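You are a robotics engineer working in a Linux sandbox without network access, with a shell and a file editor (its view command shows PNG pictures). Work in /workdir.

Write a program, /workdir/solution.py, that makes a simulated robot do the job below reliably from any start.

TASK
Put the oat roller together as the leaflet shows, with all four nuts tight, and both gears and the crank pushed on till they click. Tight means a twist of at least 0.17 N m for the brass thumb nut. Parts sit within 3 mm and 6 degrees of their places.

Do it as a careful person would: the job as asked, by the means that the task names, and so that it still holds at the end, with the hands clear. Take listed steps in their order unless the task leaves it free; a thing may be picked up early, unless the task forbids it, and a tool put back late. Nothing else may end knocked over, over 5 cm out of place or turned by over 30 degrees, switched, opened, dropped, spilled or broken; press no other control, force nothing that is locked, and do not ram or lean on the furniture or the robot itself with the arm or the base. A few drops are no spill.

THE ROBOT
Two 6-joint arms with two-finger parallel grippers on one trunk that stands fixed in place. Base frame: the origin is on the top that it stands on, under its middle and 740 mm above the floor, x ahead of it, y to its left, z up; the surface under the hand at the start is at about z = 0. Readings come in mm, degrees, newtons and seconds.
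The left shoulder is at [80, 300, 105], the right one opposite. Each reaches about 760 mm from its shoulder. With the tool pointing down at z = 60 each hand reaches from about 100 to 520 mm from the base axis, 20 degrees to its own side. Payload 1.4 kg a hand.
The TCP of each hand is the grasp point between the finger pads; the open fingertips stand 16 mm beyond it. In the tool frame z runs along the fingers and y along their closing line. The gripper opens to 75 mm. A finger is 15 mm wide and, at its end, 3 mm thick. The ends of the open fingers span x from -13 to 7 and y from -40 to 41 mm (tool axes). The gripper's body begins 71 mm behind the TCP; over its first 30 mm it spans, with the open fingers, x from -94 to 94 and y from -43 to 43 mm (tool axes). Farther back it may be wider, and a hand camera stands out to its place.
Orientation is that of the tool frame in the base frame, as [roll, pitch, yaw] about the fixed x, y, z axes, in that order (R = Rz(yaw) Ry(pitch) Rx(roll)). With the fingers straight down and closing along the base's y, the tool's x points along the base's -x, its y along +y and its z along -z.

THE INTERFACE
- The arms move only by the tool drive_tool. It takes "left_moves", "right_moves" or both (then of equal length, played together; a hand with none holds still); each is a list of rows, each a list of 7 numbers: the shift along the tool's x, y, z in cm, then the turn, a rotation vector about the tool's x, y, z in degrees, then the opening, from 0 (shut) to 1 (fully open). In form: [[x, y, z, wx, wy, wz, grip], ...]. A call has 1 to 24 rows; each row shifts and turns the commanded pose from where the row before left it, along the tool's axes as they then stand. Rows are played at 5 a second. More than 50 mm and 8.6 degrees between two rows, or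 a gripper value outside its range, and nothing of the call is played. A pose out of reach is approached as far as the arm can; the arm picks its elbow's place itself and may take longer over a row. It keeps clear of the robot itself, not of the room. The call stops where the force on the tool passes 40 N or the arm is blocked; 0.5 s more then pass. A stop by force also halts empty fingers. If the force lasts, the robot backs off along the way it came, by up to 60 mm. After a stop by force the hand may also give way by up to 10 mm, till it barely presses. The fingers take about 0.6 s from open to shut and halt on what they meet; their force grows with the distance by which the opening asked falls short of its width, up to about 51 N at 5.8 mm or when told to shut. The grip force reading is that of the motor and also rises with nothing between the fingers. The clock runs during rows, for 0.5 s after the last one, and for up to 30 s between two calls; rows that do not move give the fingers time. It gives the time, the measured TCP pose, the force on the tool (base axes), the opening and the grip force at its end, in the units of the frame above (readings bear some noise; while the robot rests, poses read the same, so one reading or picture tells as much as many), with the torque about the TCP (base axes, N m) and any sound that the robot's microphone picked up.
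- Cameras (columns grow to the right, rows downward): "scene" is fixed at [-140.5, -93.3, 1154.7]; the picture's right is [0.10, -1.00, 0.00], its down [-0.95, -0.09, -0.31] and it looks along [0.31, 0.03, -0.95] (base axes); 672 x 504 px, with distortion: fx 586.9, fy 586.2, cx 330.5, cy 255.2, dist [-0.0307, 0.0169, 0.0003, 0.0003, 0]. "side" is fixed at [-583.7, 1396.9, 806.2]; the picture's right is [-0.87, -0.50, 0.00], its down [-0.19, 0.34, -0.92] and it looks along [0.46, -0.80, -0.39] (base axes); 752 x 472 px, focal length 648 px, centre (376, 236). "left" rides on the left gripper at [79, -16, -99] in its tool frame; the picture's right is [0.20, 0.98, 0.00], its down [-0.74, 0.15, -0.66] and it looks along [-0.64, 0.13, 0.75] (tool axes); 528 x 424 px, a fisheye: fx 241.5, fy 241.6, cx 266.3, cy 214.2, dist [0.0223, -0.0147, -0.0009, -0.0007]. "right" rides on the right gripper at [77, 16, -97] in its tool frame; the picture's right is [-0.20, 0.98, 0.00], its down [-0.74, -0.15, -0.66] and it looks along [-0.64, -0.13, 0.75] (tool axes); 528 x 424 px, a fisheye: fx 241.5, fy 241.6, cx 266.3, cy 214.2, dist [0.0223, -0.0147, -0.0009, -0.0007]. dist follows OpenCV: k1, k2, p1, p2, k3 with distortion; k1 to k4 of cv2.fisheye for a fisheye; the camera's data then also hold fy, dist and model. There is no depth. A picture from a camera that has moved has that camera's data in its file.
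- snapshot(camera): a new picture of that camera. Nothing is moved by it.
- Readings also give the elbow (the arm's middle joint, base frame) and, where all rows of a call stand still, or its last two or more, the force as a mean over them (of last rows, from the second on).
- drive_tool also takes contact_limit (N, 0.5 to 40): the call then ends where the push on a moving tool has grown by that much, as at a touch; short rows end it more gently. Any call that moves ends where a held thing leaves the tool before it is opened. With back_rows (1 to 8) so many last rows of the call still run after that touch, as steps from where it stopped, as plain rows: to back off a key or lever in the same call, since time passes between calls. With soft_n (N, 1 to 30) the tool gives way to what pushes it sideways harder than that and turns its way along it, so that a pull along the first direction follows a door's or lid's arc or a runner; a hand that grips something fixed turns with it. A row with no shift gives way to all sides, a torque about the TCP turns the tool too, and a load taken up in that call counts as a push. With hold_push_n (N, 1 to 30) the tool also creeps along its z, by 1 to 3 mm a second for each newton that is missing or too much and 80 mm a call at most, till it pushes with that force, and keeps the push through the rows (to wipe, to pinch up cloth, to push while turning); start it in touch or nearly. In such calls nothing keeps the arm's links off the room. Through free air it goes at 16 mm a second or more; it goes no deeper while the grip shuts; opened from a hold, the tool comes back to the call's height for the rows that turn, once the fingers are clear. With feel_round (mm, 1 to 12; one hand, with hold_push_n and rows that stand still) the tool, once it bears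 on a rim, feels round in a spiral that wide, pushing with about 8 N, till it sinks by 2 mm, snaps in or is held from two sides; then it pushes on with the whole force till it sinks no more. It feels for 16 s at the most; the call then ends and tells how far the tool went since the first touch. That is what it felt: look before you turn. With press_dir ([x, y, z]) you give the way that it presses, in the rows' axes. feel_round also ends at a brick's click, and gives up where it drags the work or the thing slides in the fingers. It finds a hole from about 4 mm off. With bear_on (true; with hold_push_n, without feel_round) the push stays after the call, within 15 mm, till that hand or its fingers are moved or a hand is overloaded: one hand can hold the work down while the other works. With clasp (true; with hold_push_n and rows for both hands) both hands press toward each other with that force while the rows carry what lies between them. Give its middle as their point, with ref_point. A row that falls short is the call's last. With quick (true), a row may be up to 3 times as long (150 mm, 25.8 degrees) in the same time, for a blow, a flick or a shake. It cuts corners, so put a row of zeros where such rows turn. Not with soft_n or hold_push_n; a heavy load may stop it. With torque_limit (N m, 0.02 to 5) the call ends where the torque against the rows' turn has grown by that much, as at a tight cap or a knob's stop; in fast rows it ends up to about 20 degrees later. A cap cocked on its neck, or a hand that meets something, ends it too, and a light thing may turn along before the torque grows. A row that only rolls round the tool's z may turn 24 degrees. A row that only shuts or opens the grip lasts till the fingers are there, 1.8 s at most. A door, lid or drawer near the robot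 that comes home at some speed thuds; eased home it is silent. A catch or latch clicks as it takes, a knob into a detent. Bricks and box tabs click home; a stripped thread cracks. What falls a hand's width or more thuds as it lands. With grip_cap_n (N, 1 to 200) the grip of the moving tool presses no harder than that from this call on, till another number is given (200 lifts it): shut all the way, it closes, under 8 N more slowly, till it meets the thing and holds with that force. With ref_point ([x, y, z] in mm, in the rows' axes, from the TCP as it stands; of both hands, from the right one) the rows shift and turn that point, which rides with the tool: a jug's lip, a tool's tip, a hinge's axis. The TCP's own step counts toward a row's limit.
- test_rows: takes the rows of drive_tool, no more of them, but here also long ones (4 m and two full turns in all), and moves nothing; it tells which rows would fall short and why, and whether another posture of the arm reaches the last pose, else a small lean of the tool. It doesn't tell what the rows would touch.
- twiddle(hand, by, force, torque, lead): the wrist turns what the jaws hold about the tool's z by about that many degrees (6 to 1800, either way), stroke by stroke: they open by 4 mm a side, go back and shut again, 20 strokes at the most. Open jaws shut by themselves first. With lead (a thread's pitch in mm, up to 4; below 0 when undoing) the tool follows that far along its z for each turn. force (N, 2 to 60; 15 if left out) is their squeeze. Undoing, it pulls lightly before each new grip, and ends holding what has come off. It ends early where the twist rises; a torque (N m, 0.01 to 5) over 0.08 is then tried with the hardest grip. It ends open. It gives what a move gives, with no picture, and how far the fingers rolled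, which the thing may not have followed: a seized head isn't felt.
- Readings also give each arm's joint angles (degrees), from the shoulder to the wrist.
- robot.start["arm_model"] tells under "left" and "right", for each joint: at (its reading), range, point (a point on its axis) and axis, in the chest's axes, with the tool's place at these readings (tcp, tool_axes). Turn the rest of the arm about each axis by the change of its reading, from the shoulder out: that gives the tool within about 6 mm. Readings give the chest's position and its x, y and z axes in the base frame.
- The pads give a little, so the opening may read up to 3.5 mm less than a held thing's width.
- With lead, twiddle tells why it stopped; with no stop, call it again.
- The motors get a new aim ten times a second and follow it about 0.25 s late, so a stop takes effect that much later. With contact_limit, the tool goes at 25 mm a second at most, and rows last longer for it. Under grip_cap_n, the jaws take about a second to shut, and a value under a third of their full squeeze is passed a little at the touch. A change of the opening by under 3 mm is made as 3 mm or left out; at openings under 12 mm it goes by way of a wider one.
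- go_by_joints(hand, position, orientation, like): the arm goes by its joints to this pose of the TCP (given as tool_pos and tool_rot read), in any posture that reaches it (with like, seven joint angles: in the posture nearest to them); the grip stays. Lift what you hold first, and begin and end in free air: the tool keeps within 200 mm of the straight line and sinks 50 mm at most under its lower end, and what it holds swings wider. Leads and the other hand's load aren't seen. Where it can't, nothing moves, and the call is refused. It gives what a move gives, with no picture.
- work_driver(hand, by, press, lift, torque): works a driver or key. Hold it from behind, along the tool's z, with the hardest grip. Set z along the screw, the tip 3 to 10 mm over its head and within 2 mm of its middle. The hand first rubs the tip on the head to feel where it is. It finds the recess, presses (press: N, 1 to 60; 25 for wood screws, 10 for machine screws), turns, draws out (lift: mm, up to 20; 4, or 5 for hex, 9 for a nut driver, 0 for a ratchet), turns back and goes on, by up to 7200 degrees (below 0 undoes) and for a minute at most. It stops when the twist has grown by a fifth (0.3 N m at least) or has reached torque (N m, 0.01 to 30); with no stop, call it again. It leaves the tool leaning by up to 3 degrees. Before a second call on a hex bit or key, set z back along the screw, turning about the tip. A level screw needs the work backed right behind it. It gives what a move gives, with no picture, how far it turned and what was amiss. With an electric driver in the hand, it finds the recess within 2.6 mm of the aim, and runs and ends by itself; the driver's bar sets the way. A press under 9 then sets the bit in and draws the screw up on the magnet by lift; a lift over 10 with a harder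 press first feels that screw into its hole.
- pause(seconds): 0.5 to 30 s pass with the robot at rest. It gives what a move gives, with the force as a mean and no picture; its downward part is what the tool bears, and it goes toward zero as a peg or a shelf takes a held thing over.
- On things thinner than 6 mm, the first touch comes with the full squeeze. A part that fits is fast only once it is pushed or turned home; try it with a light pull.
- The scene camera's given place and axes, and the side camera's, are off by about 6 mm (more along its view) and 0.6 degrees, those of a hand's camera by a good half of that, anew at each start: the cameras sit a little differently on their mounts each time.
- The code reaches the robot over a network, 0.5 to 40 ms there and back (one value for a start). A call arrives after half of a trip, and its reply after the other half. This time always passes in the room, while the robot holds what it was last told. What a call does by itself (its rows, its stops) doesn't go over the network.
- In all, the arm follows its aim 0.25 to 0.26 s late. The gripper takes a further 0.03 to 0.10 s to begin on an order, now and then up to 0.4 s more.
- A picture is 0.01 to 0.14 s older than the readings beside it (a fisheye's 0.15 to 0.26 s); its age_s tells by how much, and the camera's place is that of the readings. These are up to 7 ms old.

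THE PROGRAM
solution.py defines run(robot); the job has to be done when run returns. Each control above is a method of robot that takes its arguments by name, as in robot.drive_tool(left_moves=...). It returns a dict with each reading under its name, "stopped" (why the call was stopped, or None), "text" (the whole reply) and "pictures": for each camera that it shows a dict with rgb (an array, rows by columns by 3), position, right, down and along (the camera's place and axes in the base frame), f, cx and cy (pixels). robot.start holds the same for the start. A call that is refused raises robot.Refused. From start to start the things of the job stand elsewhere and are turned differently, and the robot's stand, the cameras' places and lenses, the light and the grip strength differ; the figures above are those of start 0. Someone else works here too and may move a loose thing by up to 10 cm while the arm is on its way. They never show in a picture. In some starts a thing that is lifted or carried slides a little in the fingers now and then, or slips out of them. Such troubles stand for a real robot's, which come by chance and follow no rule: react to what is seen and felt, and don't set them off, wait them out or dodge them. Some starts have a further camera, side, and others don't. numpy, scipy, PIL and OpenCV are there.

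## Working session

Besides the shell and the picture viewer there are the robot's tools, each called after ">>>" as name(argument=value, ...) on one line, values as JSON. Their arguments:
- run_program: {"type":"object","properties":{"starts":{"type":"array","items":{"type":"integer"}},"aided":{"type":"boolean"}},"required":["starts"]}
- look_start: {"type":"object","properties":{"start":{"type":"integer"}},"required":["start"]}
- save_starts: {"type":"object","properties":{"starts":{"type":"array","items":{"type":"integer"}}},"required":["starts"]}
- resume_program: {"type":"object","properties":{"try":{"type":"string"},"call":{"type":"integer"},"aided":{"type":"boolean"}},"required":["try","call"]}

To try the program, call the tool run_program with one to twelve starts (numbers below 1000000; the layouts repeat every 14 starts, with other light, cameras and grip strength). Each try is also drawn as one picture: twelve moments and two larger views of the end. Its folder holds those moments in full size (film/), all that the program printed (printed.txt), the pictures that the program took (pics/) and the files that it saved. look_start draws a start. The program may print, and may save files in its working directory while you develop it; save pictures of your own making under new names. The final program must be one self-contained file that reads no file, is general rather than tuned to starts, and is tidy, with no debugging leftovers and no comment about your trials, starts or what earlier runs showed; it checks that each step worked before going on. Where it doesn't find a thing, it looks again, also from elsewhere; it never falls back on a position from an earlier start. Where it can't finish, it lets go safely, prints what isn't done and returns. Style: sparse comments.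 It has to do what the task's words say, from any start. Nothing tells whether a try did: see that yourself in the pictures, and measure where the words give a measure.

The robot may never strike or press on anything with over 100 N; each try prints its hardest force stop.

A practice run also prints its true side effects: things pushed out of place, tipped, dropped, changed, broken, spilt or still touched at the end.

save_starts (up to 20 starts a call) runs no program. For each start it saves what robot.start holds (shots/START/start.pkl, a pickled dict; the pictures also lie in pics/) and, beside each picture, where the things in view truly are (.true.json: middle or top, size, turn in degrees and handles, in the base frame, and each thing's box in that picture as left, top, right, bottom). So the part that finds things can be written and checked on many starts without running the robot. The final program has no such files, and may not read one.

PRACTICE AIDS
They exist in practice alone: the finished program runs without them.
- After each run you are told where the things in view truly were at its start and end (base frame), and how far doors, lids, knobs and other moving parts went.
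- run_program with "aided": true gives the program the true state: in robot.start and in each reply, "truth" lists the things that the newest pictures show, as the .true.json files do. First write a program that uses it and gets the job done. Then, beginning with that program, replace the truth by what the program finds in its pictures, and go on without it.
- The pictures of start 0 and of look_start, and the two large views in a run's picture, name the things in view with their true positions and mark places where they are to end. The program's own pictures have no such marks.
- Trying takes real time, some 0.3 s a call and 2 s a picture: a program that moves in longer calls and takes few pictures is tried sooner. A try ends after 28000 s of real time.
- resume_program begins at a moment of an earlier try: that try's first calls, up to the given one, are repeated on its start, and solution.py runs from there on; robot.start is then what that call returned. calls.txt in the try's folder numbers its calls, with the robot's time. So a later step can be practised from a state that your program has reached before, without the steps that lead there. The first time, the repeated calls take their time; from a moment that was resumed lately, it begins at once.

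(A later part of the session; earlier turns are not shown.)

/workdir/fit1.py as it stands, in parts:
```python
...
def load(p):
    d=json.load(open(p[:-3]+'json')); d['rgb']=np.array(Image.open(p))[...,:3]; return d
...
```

```bash
cd /workdir; ls runs/039_start175/pics | grep png | head -70 | tr '\n' ' '; echo; ls runs/039_start179/pics | grep png | tail -50 | tr '\n' ' '; echo; tail -45 runs/039_start179/calls.txt | tr '\n' ';'; cat src/j_move.py
```

```text
000_left.png 000_right.png 000_scene.png 000_side.png 004_scene.png 007_left.png 009_left.png 012_left.png 016_right.png 019_right.png 021_right.png 022_scene.png 026_right.png 029_right.png 035_right.png 039_scene.png 040_scene.png 043_right.png 045_right.png 049_left.png 052_left.png 054_left.png 058_right.png 061_right.png 063_right.png 067_left.png 071_right.png 073_right.png 078_left.png 080_left.png 085_right.png 087_right.png 088_scene.png 089_scene.png 091_right.png 093_right.png 097_left.png 099_left.png 1001_right.png 1002_scene.png 1003_scene.png 1005_right.png 1007_right.png 1010_left.png 1012_left.png 1014_left.png 1017_right.png 1019_right.png 101_left.png 1021_right.png 1024_left.png 1027_right.png 1029_right.png 1033_left.png 1035_left.png 1039_right.png 1041_right.png 1042_scene.png 1043_scene.png 1045_right.png 1047_right.png 1050_left.png 1052_left.png 1054_left.png 1057_right.png 1059_right.png 105_right.png 1061_right.png 1064_left.png 1067_right.png 
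329_scene.png 332_right.png 334_right.png 339_right.png 342_right.png 344_right.png 356_right.png 357_scene.png 359_right.png 361_right.png 367_right.png 369_right.png 374_right.png 375_scene.png 378_right.png 380_right.png 386_right.png 388_right.png 390_right.png 396_right.png 400_left.png 406_left.png 409_left.png 416_left.png 417_scene.png 421_right.png 423_right.png 427_right.png 429_right.png 431_right.png 441_right.png 442_scene.png 444_right.png 446_right.png 455_right.png 457_right.png 459_right.png 467_right.png 469_right.png 475_right.png 476_scene.png 478_scene.png 480_scene.png 482_scene.png 484_scene.png 486_scene.png 488_scene.png 490_scene.png 492_scene.png 494_scene.png 
420 882.4 s drive_tool;421 883.5 s drive_tool;422 884.7 s drive_tool;423 886.6 s drive_tool;424 886.6 s snapshot;425 890.8 s drive_tool;426 890.9 s snapshot;427 892.9 s drive_tool;428 892.9 s snapshot;429 894.3 s drive_tool;430 895.4 s drive_tool;431 896.5 s drive_tool;432 898.9 s drive_tool;433 900.6 s drive_tool;434 902.0 s drive_tool;435 904.1 s drive_tool;436 904.1 s snapshot;437 910.5 s drive_tool;438 910.5 s snapshot;439 912.4 s drive_tool;440 914.7 s drive_tool;441 916.7 s drive_tool;442 918.4 s drive_tool;443 918.4 s snapshot;444 918.7 s snapshot;445 924.8 s drive_tool;446 924.8 s snapshot;447 930.4 s drive_tool;448 930.4 s snapshot;449 935.7 s drive_tool;450 935.7 s snapshot;451 940.4 s drive_tool;452 940.4 s snapshot;453 945.0 s drive_tool;454 945.1 s snapshot;455 950.4 s drive_tool;456 950.4 s snapshot;457 955.4 s drive_tool;458 955.5 s snapshot;459 959.0 s drive_tool;460 959.0 s snapshot;461 964.5 s drive_tool;462 964.5 s snapshot;463 968.4 s drive_tool;464 972.8 s drive_tool;

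# ---------------------------------------------------------------- rearranging things on the table

def floor_map(points, discs=()):
    """A function that tells how far places on the table are from some points, from discs (x, y, r) and from the trunk."""
    corner, free = np.array(EVERYWHERE[0]), np.ones((525, 350), np.uint8)
    cells = np.clip((points[:, :2] - corner) / 4 + 0.5, 0, (349, 524)).astype(int)
    free[cells[:, 1], cells[:, 0]] = 0
    for x, y, r in [(0, 0, 50), (-60, 0, 50), *discs]:
        cv2.circle(free, (round((x - corner[0]) / 4), round((y - corner[1]) / 4)), round(r / 4), 0, -1)
    distance = 4 * cv2.distanceTransform(free, cv2.DIST_L2, 5)
    return lambda P: lookup(distance, (P[..., :2] - corner) / 4)


def beyond(value, low, high):
    return np.maximum(np.maximum(low - value, value - high), 0)


def reach_of(arm, P):
    return np.linalg.norm(P[..., :2] - arm.chain.foot[:2], axis=-1)


def finger_spots(thing, outward):
    """Where a fingertip may draw a thing in: hooked over its far top edge, or pressed on its top."""
    P = apply(thing.pose, thing.shape.skin[0])
    centre = P.mean(0)
    P = P[np.abs((P - centre) @ np.cross(UP, outward)) < 5]
    along, top = (P - centre) @ outward, P[:, 2].max()
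    spots = [(along[P[:, 2] > top - 2.5].max() + 6, top - 1.6)]
    spots += [(s, P[np.abs(along - s) < 3, 2].max()) for s in (0, -8, -24, -40) if np.any(np.abs(along - s) < 3)]
    return [np.r_[(centre + s * outward)[:2], z] for s, z in spots]


def uprightness(kind, T):
    return 1.0 if kind not in TUMBLES else max(T[2, :3] @ guise.rest[2, :3] for guise in guises(kind))


def has_toppled(thing):
    return thing.on_table and uprightness(thing.kind, thing.pose) < 0.9


def leanings(guise):
    """A rest, and poses tipped from it by so little that a thing let go there falls into it."""
    P, centre, found = apply(guise.rest, guise.shape.hull), apply(guise.rest, guise.shape.centre), [guise.rest]
    for (share, height), side in product(((0.3, 2.5), (0.55, 2.5), (0.55, 6)), rz(np.arange(0, 90 if len(guise.yaws) == 1 else 360, 90.0))):
        limit = np.degrees(np.arctan2(((P[P[:, 2] < 0.5] - centre) @ side[:3, 0]).max(), centre[2]))
        T = side @ ry(share * limit) @ inv(side) @ guise.rest
        T = moved(T, (height - apply(T, guise.shape.hull)[:, 2].min()) * UP)
        found += [T] * int(limit > 15 and apply(T, guise.shape.centre)[2] < centre[2] + 15 + height)
    return found


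def held_way(arm, rel):
    return SimpleNamespace(arm=arm, grip=Grip(inv(rel), arm.hold.centre, arm.hold.width, 0), cost=0)


class Mover(Hands):
    def pick_ways(self, thing, skip=(), grips=None):
        grips = grips or grips_of(thing.kind, has_toppled(thing))
        return by_cost(way for arm in self.arms for way in pick_choices(Room(arm, skip, alone=True), thing.kind, thing.pose, grips).some(8))

    def place_ways(self, thing, places, slack, skip=()):
        rooms = [Room(arm, (thing, *skip), (), True, slack) for arm in self.arms]
        return by_cost(way for room, place in product(rooms, places)
                       for way in place_choices(room, thing.kind, place, grips_for(thing)).some(max(3, 8 // len(places))))

    def carry_ways(self, things, places, slack):
        """Ways to take one of some like things straight to one of the places."""
        kind, ways = things[0].kind, []
        for arm in self.arms:
            room, tight = (Room(arm, alone=True, slack=s) for s in (0, slack))
            ends = [place_choices(tight, kind, place, grips_of(kind)) for place in places]
            for thing in things:
                first = pick_choices(room, kind, thing.pose, grips_of(kind))
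                for k, second in enumerate(ends):
                    for way in cheapest(first, second):
                        way.thing, way.place = thing, k
                        ways.append(way)
        return by_cost(ways)

    def inside_table(self, P):
        """How far places lie within the part of the table that things stood on."""
        return -(P[:, :2] @ self.table[:, :2].T + self.table[:, 2]).max(1)

    def stops(self, thing, zone, lying):
        """Clear places for a thing that is to lie in some way, and what each costs."""
        space = floor_map(Room(self.arms[0], (thing,), alone=True).points, [*self.reserved, *zone])
        spots = np.array(list(product(range(-20, 660, 24), range(-720, 721, 24), [0])), float)
        spots = spots[(self.inside_table(spots) > 0.5 * thing.shape.radius) & (space(spots) > 20)]
        spins = rz(np.arange(0, 360 / len(symmetries(thing.kind)) if abs(lying[2, 2]) > 0.9 and thing.kind not in ROLLERS else 360, 20.0))
        lying = moved(lying, -apply(lying, thing.shape.middle) * [1, 1, 0])
        stops = (moved(np.tile(np.eye(4), (len(spots), 1, 1)), spots)[:, None] @ spins @ lying).reshape(-1, 4, 4)
        room = (space(apply(stops, thing.shape.balls[:, :3])) - thing.shape.balls[:, 3]).min(1)
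        stops, room = (x[room > (22 if thing.kind in ROLLERS else 10)] for x in (stops, room))
        awkward = [np.minimum(beyond(reach_of(arm, stops[:, :3, 3]), 230, 500) / 100, 1.5) for arm in self.arms]
        by_trunk = beyond(np.linalg.norm(stops[:, :2, 3] + (30, 0), axis=1), 200, np.inf) / 50
        return stops, 25 / np.minimum(room, 60) + np.min(awkward, 0) + 0.4 * np.max(awkward, 0) + by_trunk

    def best_stop(self, thing, givers, takers=(), zone=(), rest=None):
        """A place where one of the giving ways can leave a thing for one of the taking ways: (giver, pose), or None."""
        kind, legs = thing.kind, [leg for leg in (givers, takers) if leg]
        if rest is None:
            rest = shift(z=15.5) if kind in ROLLERS else thing.pose if thing.parent is None and thing.on_table else thing.stood
        stops, cost = self.stops(thing, zone, rest)
        poses = stops[:, None] @ symmetries(kind)[::3 if kind in ROUND else 36 if kind in ROLLERS else 1]

        def bound(way):
            G = poses @ way.grip.tool
            level = slant(G.reshape(-1, 1, 4, 4)).reshape(G.shape[:2])
            return (level + np.maximum(strain(way.arm, G), strain(way.arm, G @ shift(z=-42)))).min(1)

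        def exact(leg, way, T):
            if leg is givers:
                return place_choices(rooms[way.arm], kind, Place(T), [way.grip]).exact(0)[0]
            return pick_choices(Room(way.arm, (thing,), [(thing.shape, T)], True), kind, T, [way.grip]).exact(0)[0]

        rooms = {arm: Room(arm, (thing,), alone=True) for arm in self.arms}
        tables, best = [np.array([way.cost + bound(way) for way in leg]) for leg in legs] if len(stops) else [], (np.inf, None)
        for tries in range(200 if tables else 0):
            total = cost + sum(table.min(0) for table in tables)
            s = total.argmin()
            if total[s] + 0.3 + tries / 20 >= best[0]:
                break
            near, found = np.linalg.norm(stops[:, :2, 3] - stops[s, :2, 3], axis=1) < 40, cost[s]
            chosen = [table[:, s].argmin() for table in tables]
            for leg, table, i in zip(legs, tables, chosen):
                true = leg[i].cost + exact(leg, leg[i], stops[s])
                table[i, near] += np.clip(true - table[i, s], 0, 1.5)
                found += true
            cost[s] += 1
            if found < best[0]:
                best = found, (givers[chosen[0]], stops[s])
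        return best[1]

    def relay(self, thing, givers, takers=(), zone=(), rest=None):
        found = self.best_stop(thing, givers, takers, zone, rest)
        log('RELAY', thing.kind, np.round(thing.middle), len(givers), len(takers), found and np.round(found[1][:2, 3]))  #D
        if found:
            self.pick(thing, found[0])
            self.set_down(found[0].arm, found[1])
        return bool(found)

    def put_aside(self, thing, zone=(), busy=()):
        if not self.relay(thing, self.lay_hold(thing, busy), (), zone):
            raise Trouble('there is no room for the %s' % thing.kind)

    def let_swing(self, arm):
        """Lifts a heavy thing that is held by its edge until it hangs free, and sees how far it has swung."""
        thing, held = arm.held, inv(arm.hold.tool)
        axes = pose(arm.hold.tool[:3, :3], arm.hold.centre - (0, 0, 3))
        arm.follow([Room(arm).raised(arm.target, 70, 0)], 5)
        guesses = held @ axes @ ry(np.arange(-130, 131, 10.0)) @ inv(axes)
        lowest = apply(arm.pose @ guesses, thing.shape.centre)[:, 2].argmin()
        guesses = guesses[max(min(lowest - 1, 13), 0):max(lowest + 1, 13) + 1]
        self.world.try_starts(arm, View(arm.picture()), thing, guesses, spread((1.5, 5, 1.5), (2.5, 0.3, 2.5)), axes)
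        arm.hold.match = thing.match or 0
        log('swung', np.round(twist_of(inv(arm.hold.tool) @ inv(thing.rel)) * [57.3, 57.3, 57.3, 1, 1, 1], 1), np.round(-thing.pose[2, :3], 2))  #D

    def right(self, thing):
        """Turns a toppled thing one side nearer to upright, or else lays it where that can be done; False if neither can."""
        kind, plan, wanted = thing.kind, None, []
        better = [guise for guise in guises(kind) + fallen_guises(kind) if uprightness(kind, guise.rest) > uprightness(kind, thing.pose) + 0.3]
        rests = [T for guise in sorted(better, key=lambda g: -uprightness(kind, g.rest)) for T in leanings(guise)]
        at_hand = [g for g in grips_of(kind, True) if over_table(kind, thing.pose, g)]
        for rest in rests:
            grips = [g for g in at_hand if over_table(kind, rest, g)]
            givers, wanted = self.pick_ways(thing, (), grips) if grips else [], wanted + [g for g in grips if g not in wanted]
            plan = self.best_stop(thing, givers, rest=rest) if givers else None
            if plan:
                break
        log('RIGHT', kind, np.round(thing.middle), np.round(-thing.pose[2, :3], 2), len(at_hand), len(wanted), plan and np.round(-plan[1][2, :3], 2))  #D
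        takers = [SimpleNamespace(arm=arm, grip=grip, cost=k / 20) for arm in self.arms for k, grip in enumerate(wanted[:24])]
        plan = plan or self.best_stop(thing, self.lay_hold(thing), takers)
        if not plan:
            return False
        (way, stop), arm = plan, plan[0].arm
        self.pick(thing, way)
        if kind == 'frame':
            self.let_swing(arm)
        if gap(inv(arm.hold.tool), thing.rel)[1] > 4:
            plans = (self.best_stop(thing, [held_way(arm, thing.rel)], rest=rest) for rest in rests)
            stop = next(filter(None, plans), plan)[1]
        thing.dropped = True
        self.set_down(arm, stop)
        return True

    def make_way(self, plan, busy):
        """Puts aside the loose thing that is most in the way of a plan; False if the plan fails even without them all."""
        others = [t for t in self.loose() if t not in busy]
        ways = plan(others) if others and len(busy) < 4 else []
        if not ways:
            return False
        zone = ways[0].zone

        def distance(thing):
            balls = placed(thing.pose, thing.shape.balls)
            return (cdist(balls[:, :3], zone[:, :3]) - balls[:, 3:] - zone[:, 3]).min()

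        blocker = min(others, key=distance)
        log('MAKE WAY', blocker.kind, distance(blocker), [t.kind for t in busy])  #D
        self.put_aside(blocker, zone[zone[:, 2] - zone[:, 3] < 2 * blocker.middle[2] + 10][:, [0, 1, 3]], busy)
        return True

    def lay_hold(self, thing, busy=(), grips=None):
        """Ways to pick a thing up, once others are out of the way and it has been drawn within reach."""
        busy, failed = (*busy, thing), 0
        for _ in range(12):
            ways = self.pick_ways(thing, (), grips)
            if ways:
                return ways
            if not self.make_way(lambda skip: self.pick_ways(thing, skip, grips), busy):
                ways = self.draw_ways(thing)
                if ways:
                    failed += not self.draw(thing, ways[failed // 2 % len(ways)], min(5 + 2.5 * failed, 10))
                elif not self.make_way(lambda skip: self.draw_ways(thing, skip), busy):
                    break
        raise Trouble('the %s cannot be reached' % thing.kind)

    def draw_ways(self, thing, skip=()):
        """For each spot of a far thing, the best way to draw it nearer with a fingertip."""
        arm = min(self.arms, key=lambda a: reach_of(a, thing.middle))
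        room, balls = Room(arm, (thing, *skip), alone=True), placed(thing.pose, thing.shape.balls)
        space, radial = floor_map(room.points), unit((thing.middle - arm.chain.foot) * [1, 1, 0])
        skin, wanted = apply(thing.pose, thing.shape.skin[0][::3]), np.clip(reach_of(arm, thing.middle) - 615, 35, 70)
        found = {}
        for angle, length in product((0, 15, -15, 30, -30, 45, -45), (wanted, 30) if reach_of(arm, thing.middle) > 560 and thing.on_table else ()):
            outward = apply(rz(angle), radial)
            steps = np.outer(np.linspace(0, -length, 5), outward)
            gaps = space(skin + steps[:, None]).min(1)
            if gaps[1:].min() < min(gaps[0], 8):
                continue
            for k, spot in enumerate(finger_spots(thing, outward)):
                own = k / 2 + (angle / 30) ** 2 + (wanted - length) / 25 + 10 / min(gaps[-1] + 3, 30)
                if k in found and found[k].cost < own + 1:
                    continue
                G = touches(spot, UP, radial, (-12, 0, 12), range(34, 76, 3), 13)
                G = G[apply(G, hand_shape(13, arm.chain.sign).hull)[..., 2].min(-1) > 3]
                paths = np.stack([moved(G, 2.5 * UP), moved(G, 16 * UP), moved(G, 2.5 * UP + steps[-1])], 1)
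                for way in Choices(room, [Grip(np.eye(4), spot, 0, own)], paths[None], (0,)).some(1) if len(G) else []:
                    way.step, way.swept = steps[-1], np.vstack([balls + [*step, 0] for step in steps])
                    found[k] = min(way, found.get(k, way), key=lambda w: w.cost)
        return by_cost(found.values())

    def draw(self, thing, way, force):
        """Draws a thing along the table with a fingertip; True if it followed."""
        arm, G = way.arm, moved(way.path[0], -2.5 * UP)
        point, start, offset = apply(inv(G), way.grip.centre), thing.middle, moved(G, -thing.middle)
        log('DRAW', thing.kind, np.round(thing.middle), round(reach_of(arm, thing.middle)), np.round(G[:3, :3].T, 2).tolist(), way.grip.centre - start, way.step, round(way.cost, 1), force)  #D
        self.go(arm, arm.joints_for(moved(G, 28 * UP + 40 * unit(way.step)))[0], 13)
        self.world.loosen(thing, spread((0, 0, thing.turn_shows), (1, 1, 0)), flat_axes(thing))
        self.sight(arm, thing)
        arm.line(moved(offset, thing.middle + 16 * UP + 12 * unit(way.step)))
        self.sight(arm, thing)
        G, start, push = moved(offset, thing.middle), thing.middle, (point, -force * UP)
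        arm.line(moved(G, 5 * UP), 5)
        log('over', apply(arm.pose, point) - apply(G, point), arm.force, arm.q, arm.stopped)  #D
        arm.line(G, 3, trust=0, push=push)
        log('pressed', apply(arm.pose, point) - apply(G, point), arm.force, arm.stopped)  #D
        arm.line(moved(G, way.step), 8, trust=0, push=push)
        log('drawn', apply(arm.pose, point) - apply(G, point), arm.force, arm.stopped)  #D
        arm.line(moved(G, way.step + 25 * UP), 8, trust=0)
        view, T = View(arm.picture()), thing.pose
        for share in (0.9, 0.5, 0):
            self.world.put_on_table(thing, moved(T, share * way.step), 8, 10)
            arm.look(view)
            if (thing.match or 0) > 0.45:
                log('after', thing.middle - start, thing.match)  #D
                return np.linalg.norm(thing.middle - start) > 12
        self.refind(thing)
        return np.linalg.norm(thing.middle - start) > 12
```

View /workdir/runs/039_start175/film.png

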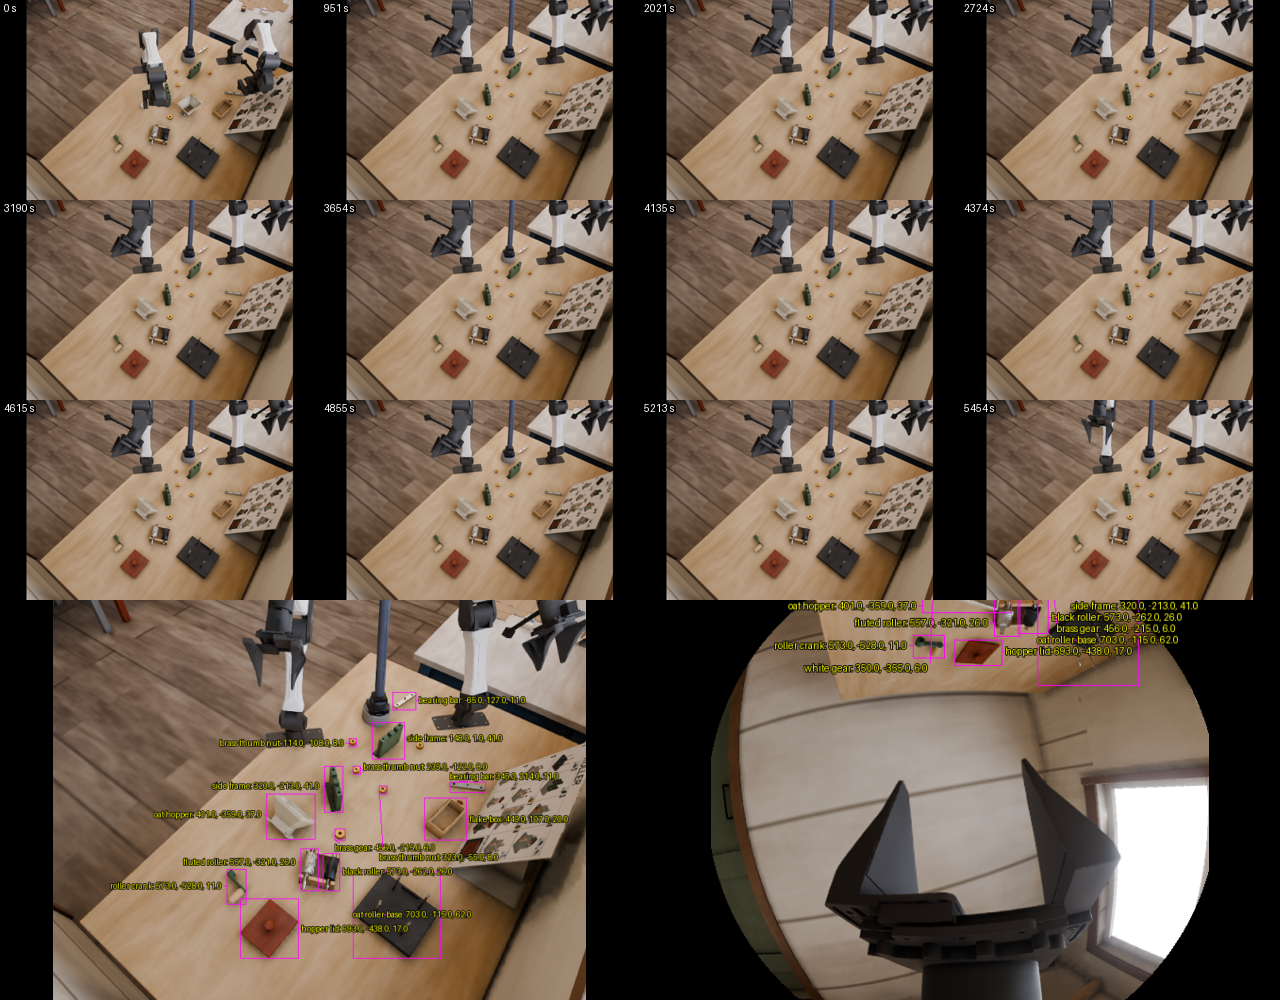

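View /workdir/runs/039_start179/film.png

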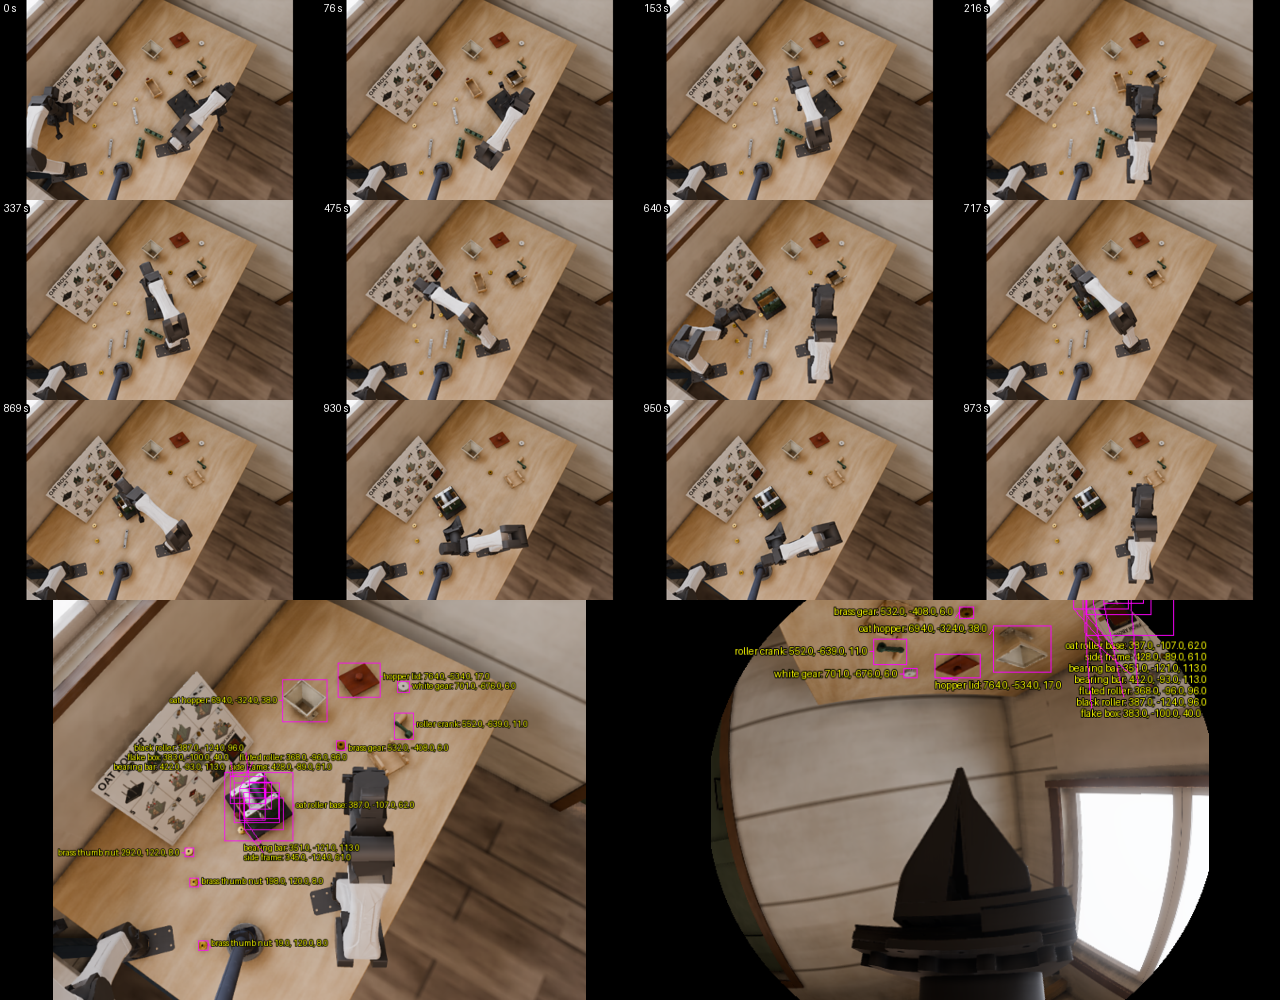

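```bash
cd /workdir; ls -ld --time-style=+%H:%M runs/038_* runs/039_* | awk '{print $6,$7}' | tr '\n' ' '; echo; for d in runs/039_*; do echo $d $(stat -c %y $d/solution.py $d/pics/000_left.png $d/film.png | cut -c12-16); done
python3 - <<'E'
import cv2,glob,json,numpy as np
def mont(d,names,out,cols):
    T=[]
    for n in names:
        f='runs/%s/pics/%s.png'%(d,n); im=cv2.resize(cv2.imread(f),(480,385)); p=json.load(open(f[:-4]+'.json'))
        cv2.putText(im,n+' %d,%d,%d'%tuple(p['position']),(3,16),0,0.55,(0,0,255),2); T.append(im)
    while len(T)%cols: T.append(T[0]*0)
    cv2.imwrite(out,np.vstack([np.hstack(T[i:i+cols]) for i in range(0,len(T),cols)]))
mont('039_start175',['035_right','043_right','045_right','058_right','063_right','073_right','091_right','093_right'],'/tmp/m1.png',4)
mont('039_start179',['431_right','441_right','444_right','446_right','455_right','457_right','459_right','467_right','469_right','475_right','442_scene','494_scene'],'/tmp/m2.png',4)
E
sed -n 1,82p src/d_parts.py
```

```text
12:47 runs/038_start168 12:48 runs/038_start169 12:51 runs/038_start171 12:52 runs/038_start174 13:05 runs/038_start177 12:52 runs/038_start180 15:25 runs/039_start170 15:30 runs/039_start172 15:18 runs/039_start173 16:35 runs/039_start175 15:30 runs/039_start176 15:31 runs/039_start178 15:00 runs/039_start179 15:36 runs/039_start181 15:30 runs/039_start185 15:34 runs/039_start188 
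runs/039_start170 14:31 00:00 00:00
runs/039_start172 14:31 00:00 00:00
runs/039_start173 14:31 00:00 00:00
runs/039_start175 14:31 00:00 00:00
runs/039_start176 14:31 00:00 00:00
runs/039_start178 14:31 00:00 00:00
runs/039_start179 14:31 00:00 00:00
runs/039_start181 14:31 00:00 00:00
runs/039_start185 14:31 00:00 00:00
runs/039_start188 14:31 00:00 00:00


# ---------------------------------------------------------------- the kit
# Kit frame: origin under the middle of the base, x along the rollers toward the gears, y toward the back stop.

PLATE, FRAME_TOP, BAR_TOP, STUD_TOP, SHAFT_Z = 20.0, 102.0, 112.0, 124.0, 96.5
STUD_X, STUD_Y, ROLLER_Y = 39.0, 42.0, 16.0
STUDS = [(a * STUD_X, b * STUD_Y) for a in (-1, 1) for b in (-1, 1)]
CRADLE_SEATS = ((-30, 25.5), (30, 25.5))


def add_walls(s, lo, hi, wall, paint):
    def ring(x, y, z):
        return [(-x, -y, z), (x, -y, z), (x, y, z), (-x, y, z)]
    loops = [(ring(x, y, z), ring(x - wall, y - wall, z)) for x, y, z in (lo, hi)]
    for k in range(4):
        s.loft(*[[out[k - 1], out[k], inner[k], inner[k - 1]] for out, inner in loops], paint)


def add_roller(s, kind, at=(0, 0)):
    fluted = kind == 'fluted roller'
    s.rod(0, -30, 30, 15.5, 'steel' if fluted else 'dark', at).rod(0, -46, -30, 4.9, 'steel', at)
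    s.rod(0, 30, 72 if fluted else 48, 4.9, 'steel', at)
    if not fluted:
        s.rod(0, 48, 58.5, 4, 'steel', at)


@lru_cache(None)
def shape_of(kind, stock=()):
    s = Shape(1.5 if kind in ('nut', 'white gear', 'brass gear') else 2.5)
    if kind == 'base':
        s.box((-85, 85), (-72, 72), (4, 18.8), 'dark').box((-26, 26), (59.5, 66), (18.8, 30), 'dark')
        for at in STUDS:
            s.rod(2, 18.8, STUD_TOP, 2.9, 'steel', at)
    elif kind == 'frame':
        s.box((-7.9, 7.9), (-54, 54), (0, 71.5), 'green').box((7.9, 22), (-54, 54), (0, 6), 'green')
        s.prism(0, -7.9, 7.9, [(-10.5, 71.5), (10.5, 71.5), (10.5, 80), (8.5, 82), (-8.5, 82), (-10.5, 80)], 'green')
        s.loft(*[[(x, -46, 6), (x, 46, 6), (x, 3, 58), (x, -3, 58)] for x in (7.9, 10.6)], 'green', False)
        for a in (-1, 1):
            s.prism(0, -7.9, 7.9, [(a * 21.5, 71.5), (a * 54, 71.5), (a * 54, 82), (a * 23.5, 82), (a * 21.5, 80)], 'green')
            s.hole(2, 82, 3.9, (0, a * STUD_Y))
    elif kind == 'bar':
        s.box((-8, 8), (-54, 54), (0, 9.8), 'steel').rod(2, 9.8, 21, 2.3, 'steel')
        s.hole(2, 9.8, 3.8, (0, -STUD_Y)).hole(2, 9.8, 3.8, (0, STUD_Y))
    elif kind == 'nut':
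        s.rod(2, 4, 15, 11.75, 'brass').hole(2, 15, 3.1).rod(2, 0, 4, 7, 'brass').hole(2, 0, 3.1)
    elif kind == 'white gear':
        s.rod(2, 0, 12, 17.6, 'white').hole(2, 12, 3.8).hole(2, 0, 3.8)
    elif kind == 'brass gear':
        s.rod(2, 0, 12, 14.2, 'brass').hole(2, 12, 5).hole(2, 0, 5)
    elif kind in ROLLERS:
        add_roller(s, kind)
    elif kind == 'crank':
        s.rod(0, 0, 17, 10.8, 'green').hole(0, 0, 5).box((11.2, 17), (-6.5, 6.5), (-55, 0), 'green')
        s.rod(0, 11.2, 17, 6.5, 'green', (0, -55)).rod(0, 21, 58, 11, 'wood', (0, -55), rims=(False, False))
        s.rod(0, 58, 61, 11, 'wood', (0, -55), 8, rims=(False, True))
    elif kind == 'hopper':
        levels = [(30, 20.6, 0), (30, 20.6, 26), (54, 46, 66), (54, 46, 76)]
        for lo, hi in zip(levels, levels[1:]):
            add_walls(s, lo, hi, 3, 'white')
        for a in (-1, 1):
            s.box((a * 30, a * 47), (-20, 20), (0, 4.5), 'white').hole(2, 4.5, 3.6, (a * STUD_X, 0))
    elif kind == 'lid':
        s.box((-56, 56), (-48, 48), (6, 10.8), 'red').box((-49, 49), (-41, 41), (0, 6), 'red').rod(2, 15, 33, 12.5, 'red')
    elif kind == 'box':
        add_walls(s, (29, 58.4, 0), (29, 58.4, 40), 4.4, 'wood')
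        s.box((-25, 25), (-55, 55), (0, 4), 'wood').rod(1, -77.5, -62.5, 9.4, 'red', (22, 0))
        s.rod(1, -62.5, -58.4, 5.5, 'red', (22, 0))
    elif kind == 'cradle':
        s.box((-50, 50), (-48, 48), (0, 4), 'wood')
        for x in ((-44, -34), (34, 44)):
            s.box(x, (-48, 48), (4, 20.5), 'wood')
            for y in ((-48, -37.4), (-22.6, 22.6), (37.4, 48)):
                s.box(x, y, (20.5, 29.5), 'wood')
        for roller, at in zip(stock, CRADLE_SEATS):
            add_roller(s, roller, at)
    elif kind == 'leaflet':
        s.step = 12
        s.prism(1, -213, 213, [(0, 0), (263, 152), (0, 152)], 'steel')
    return s.done()
```

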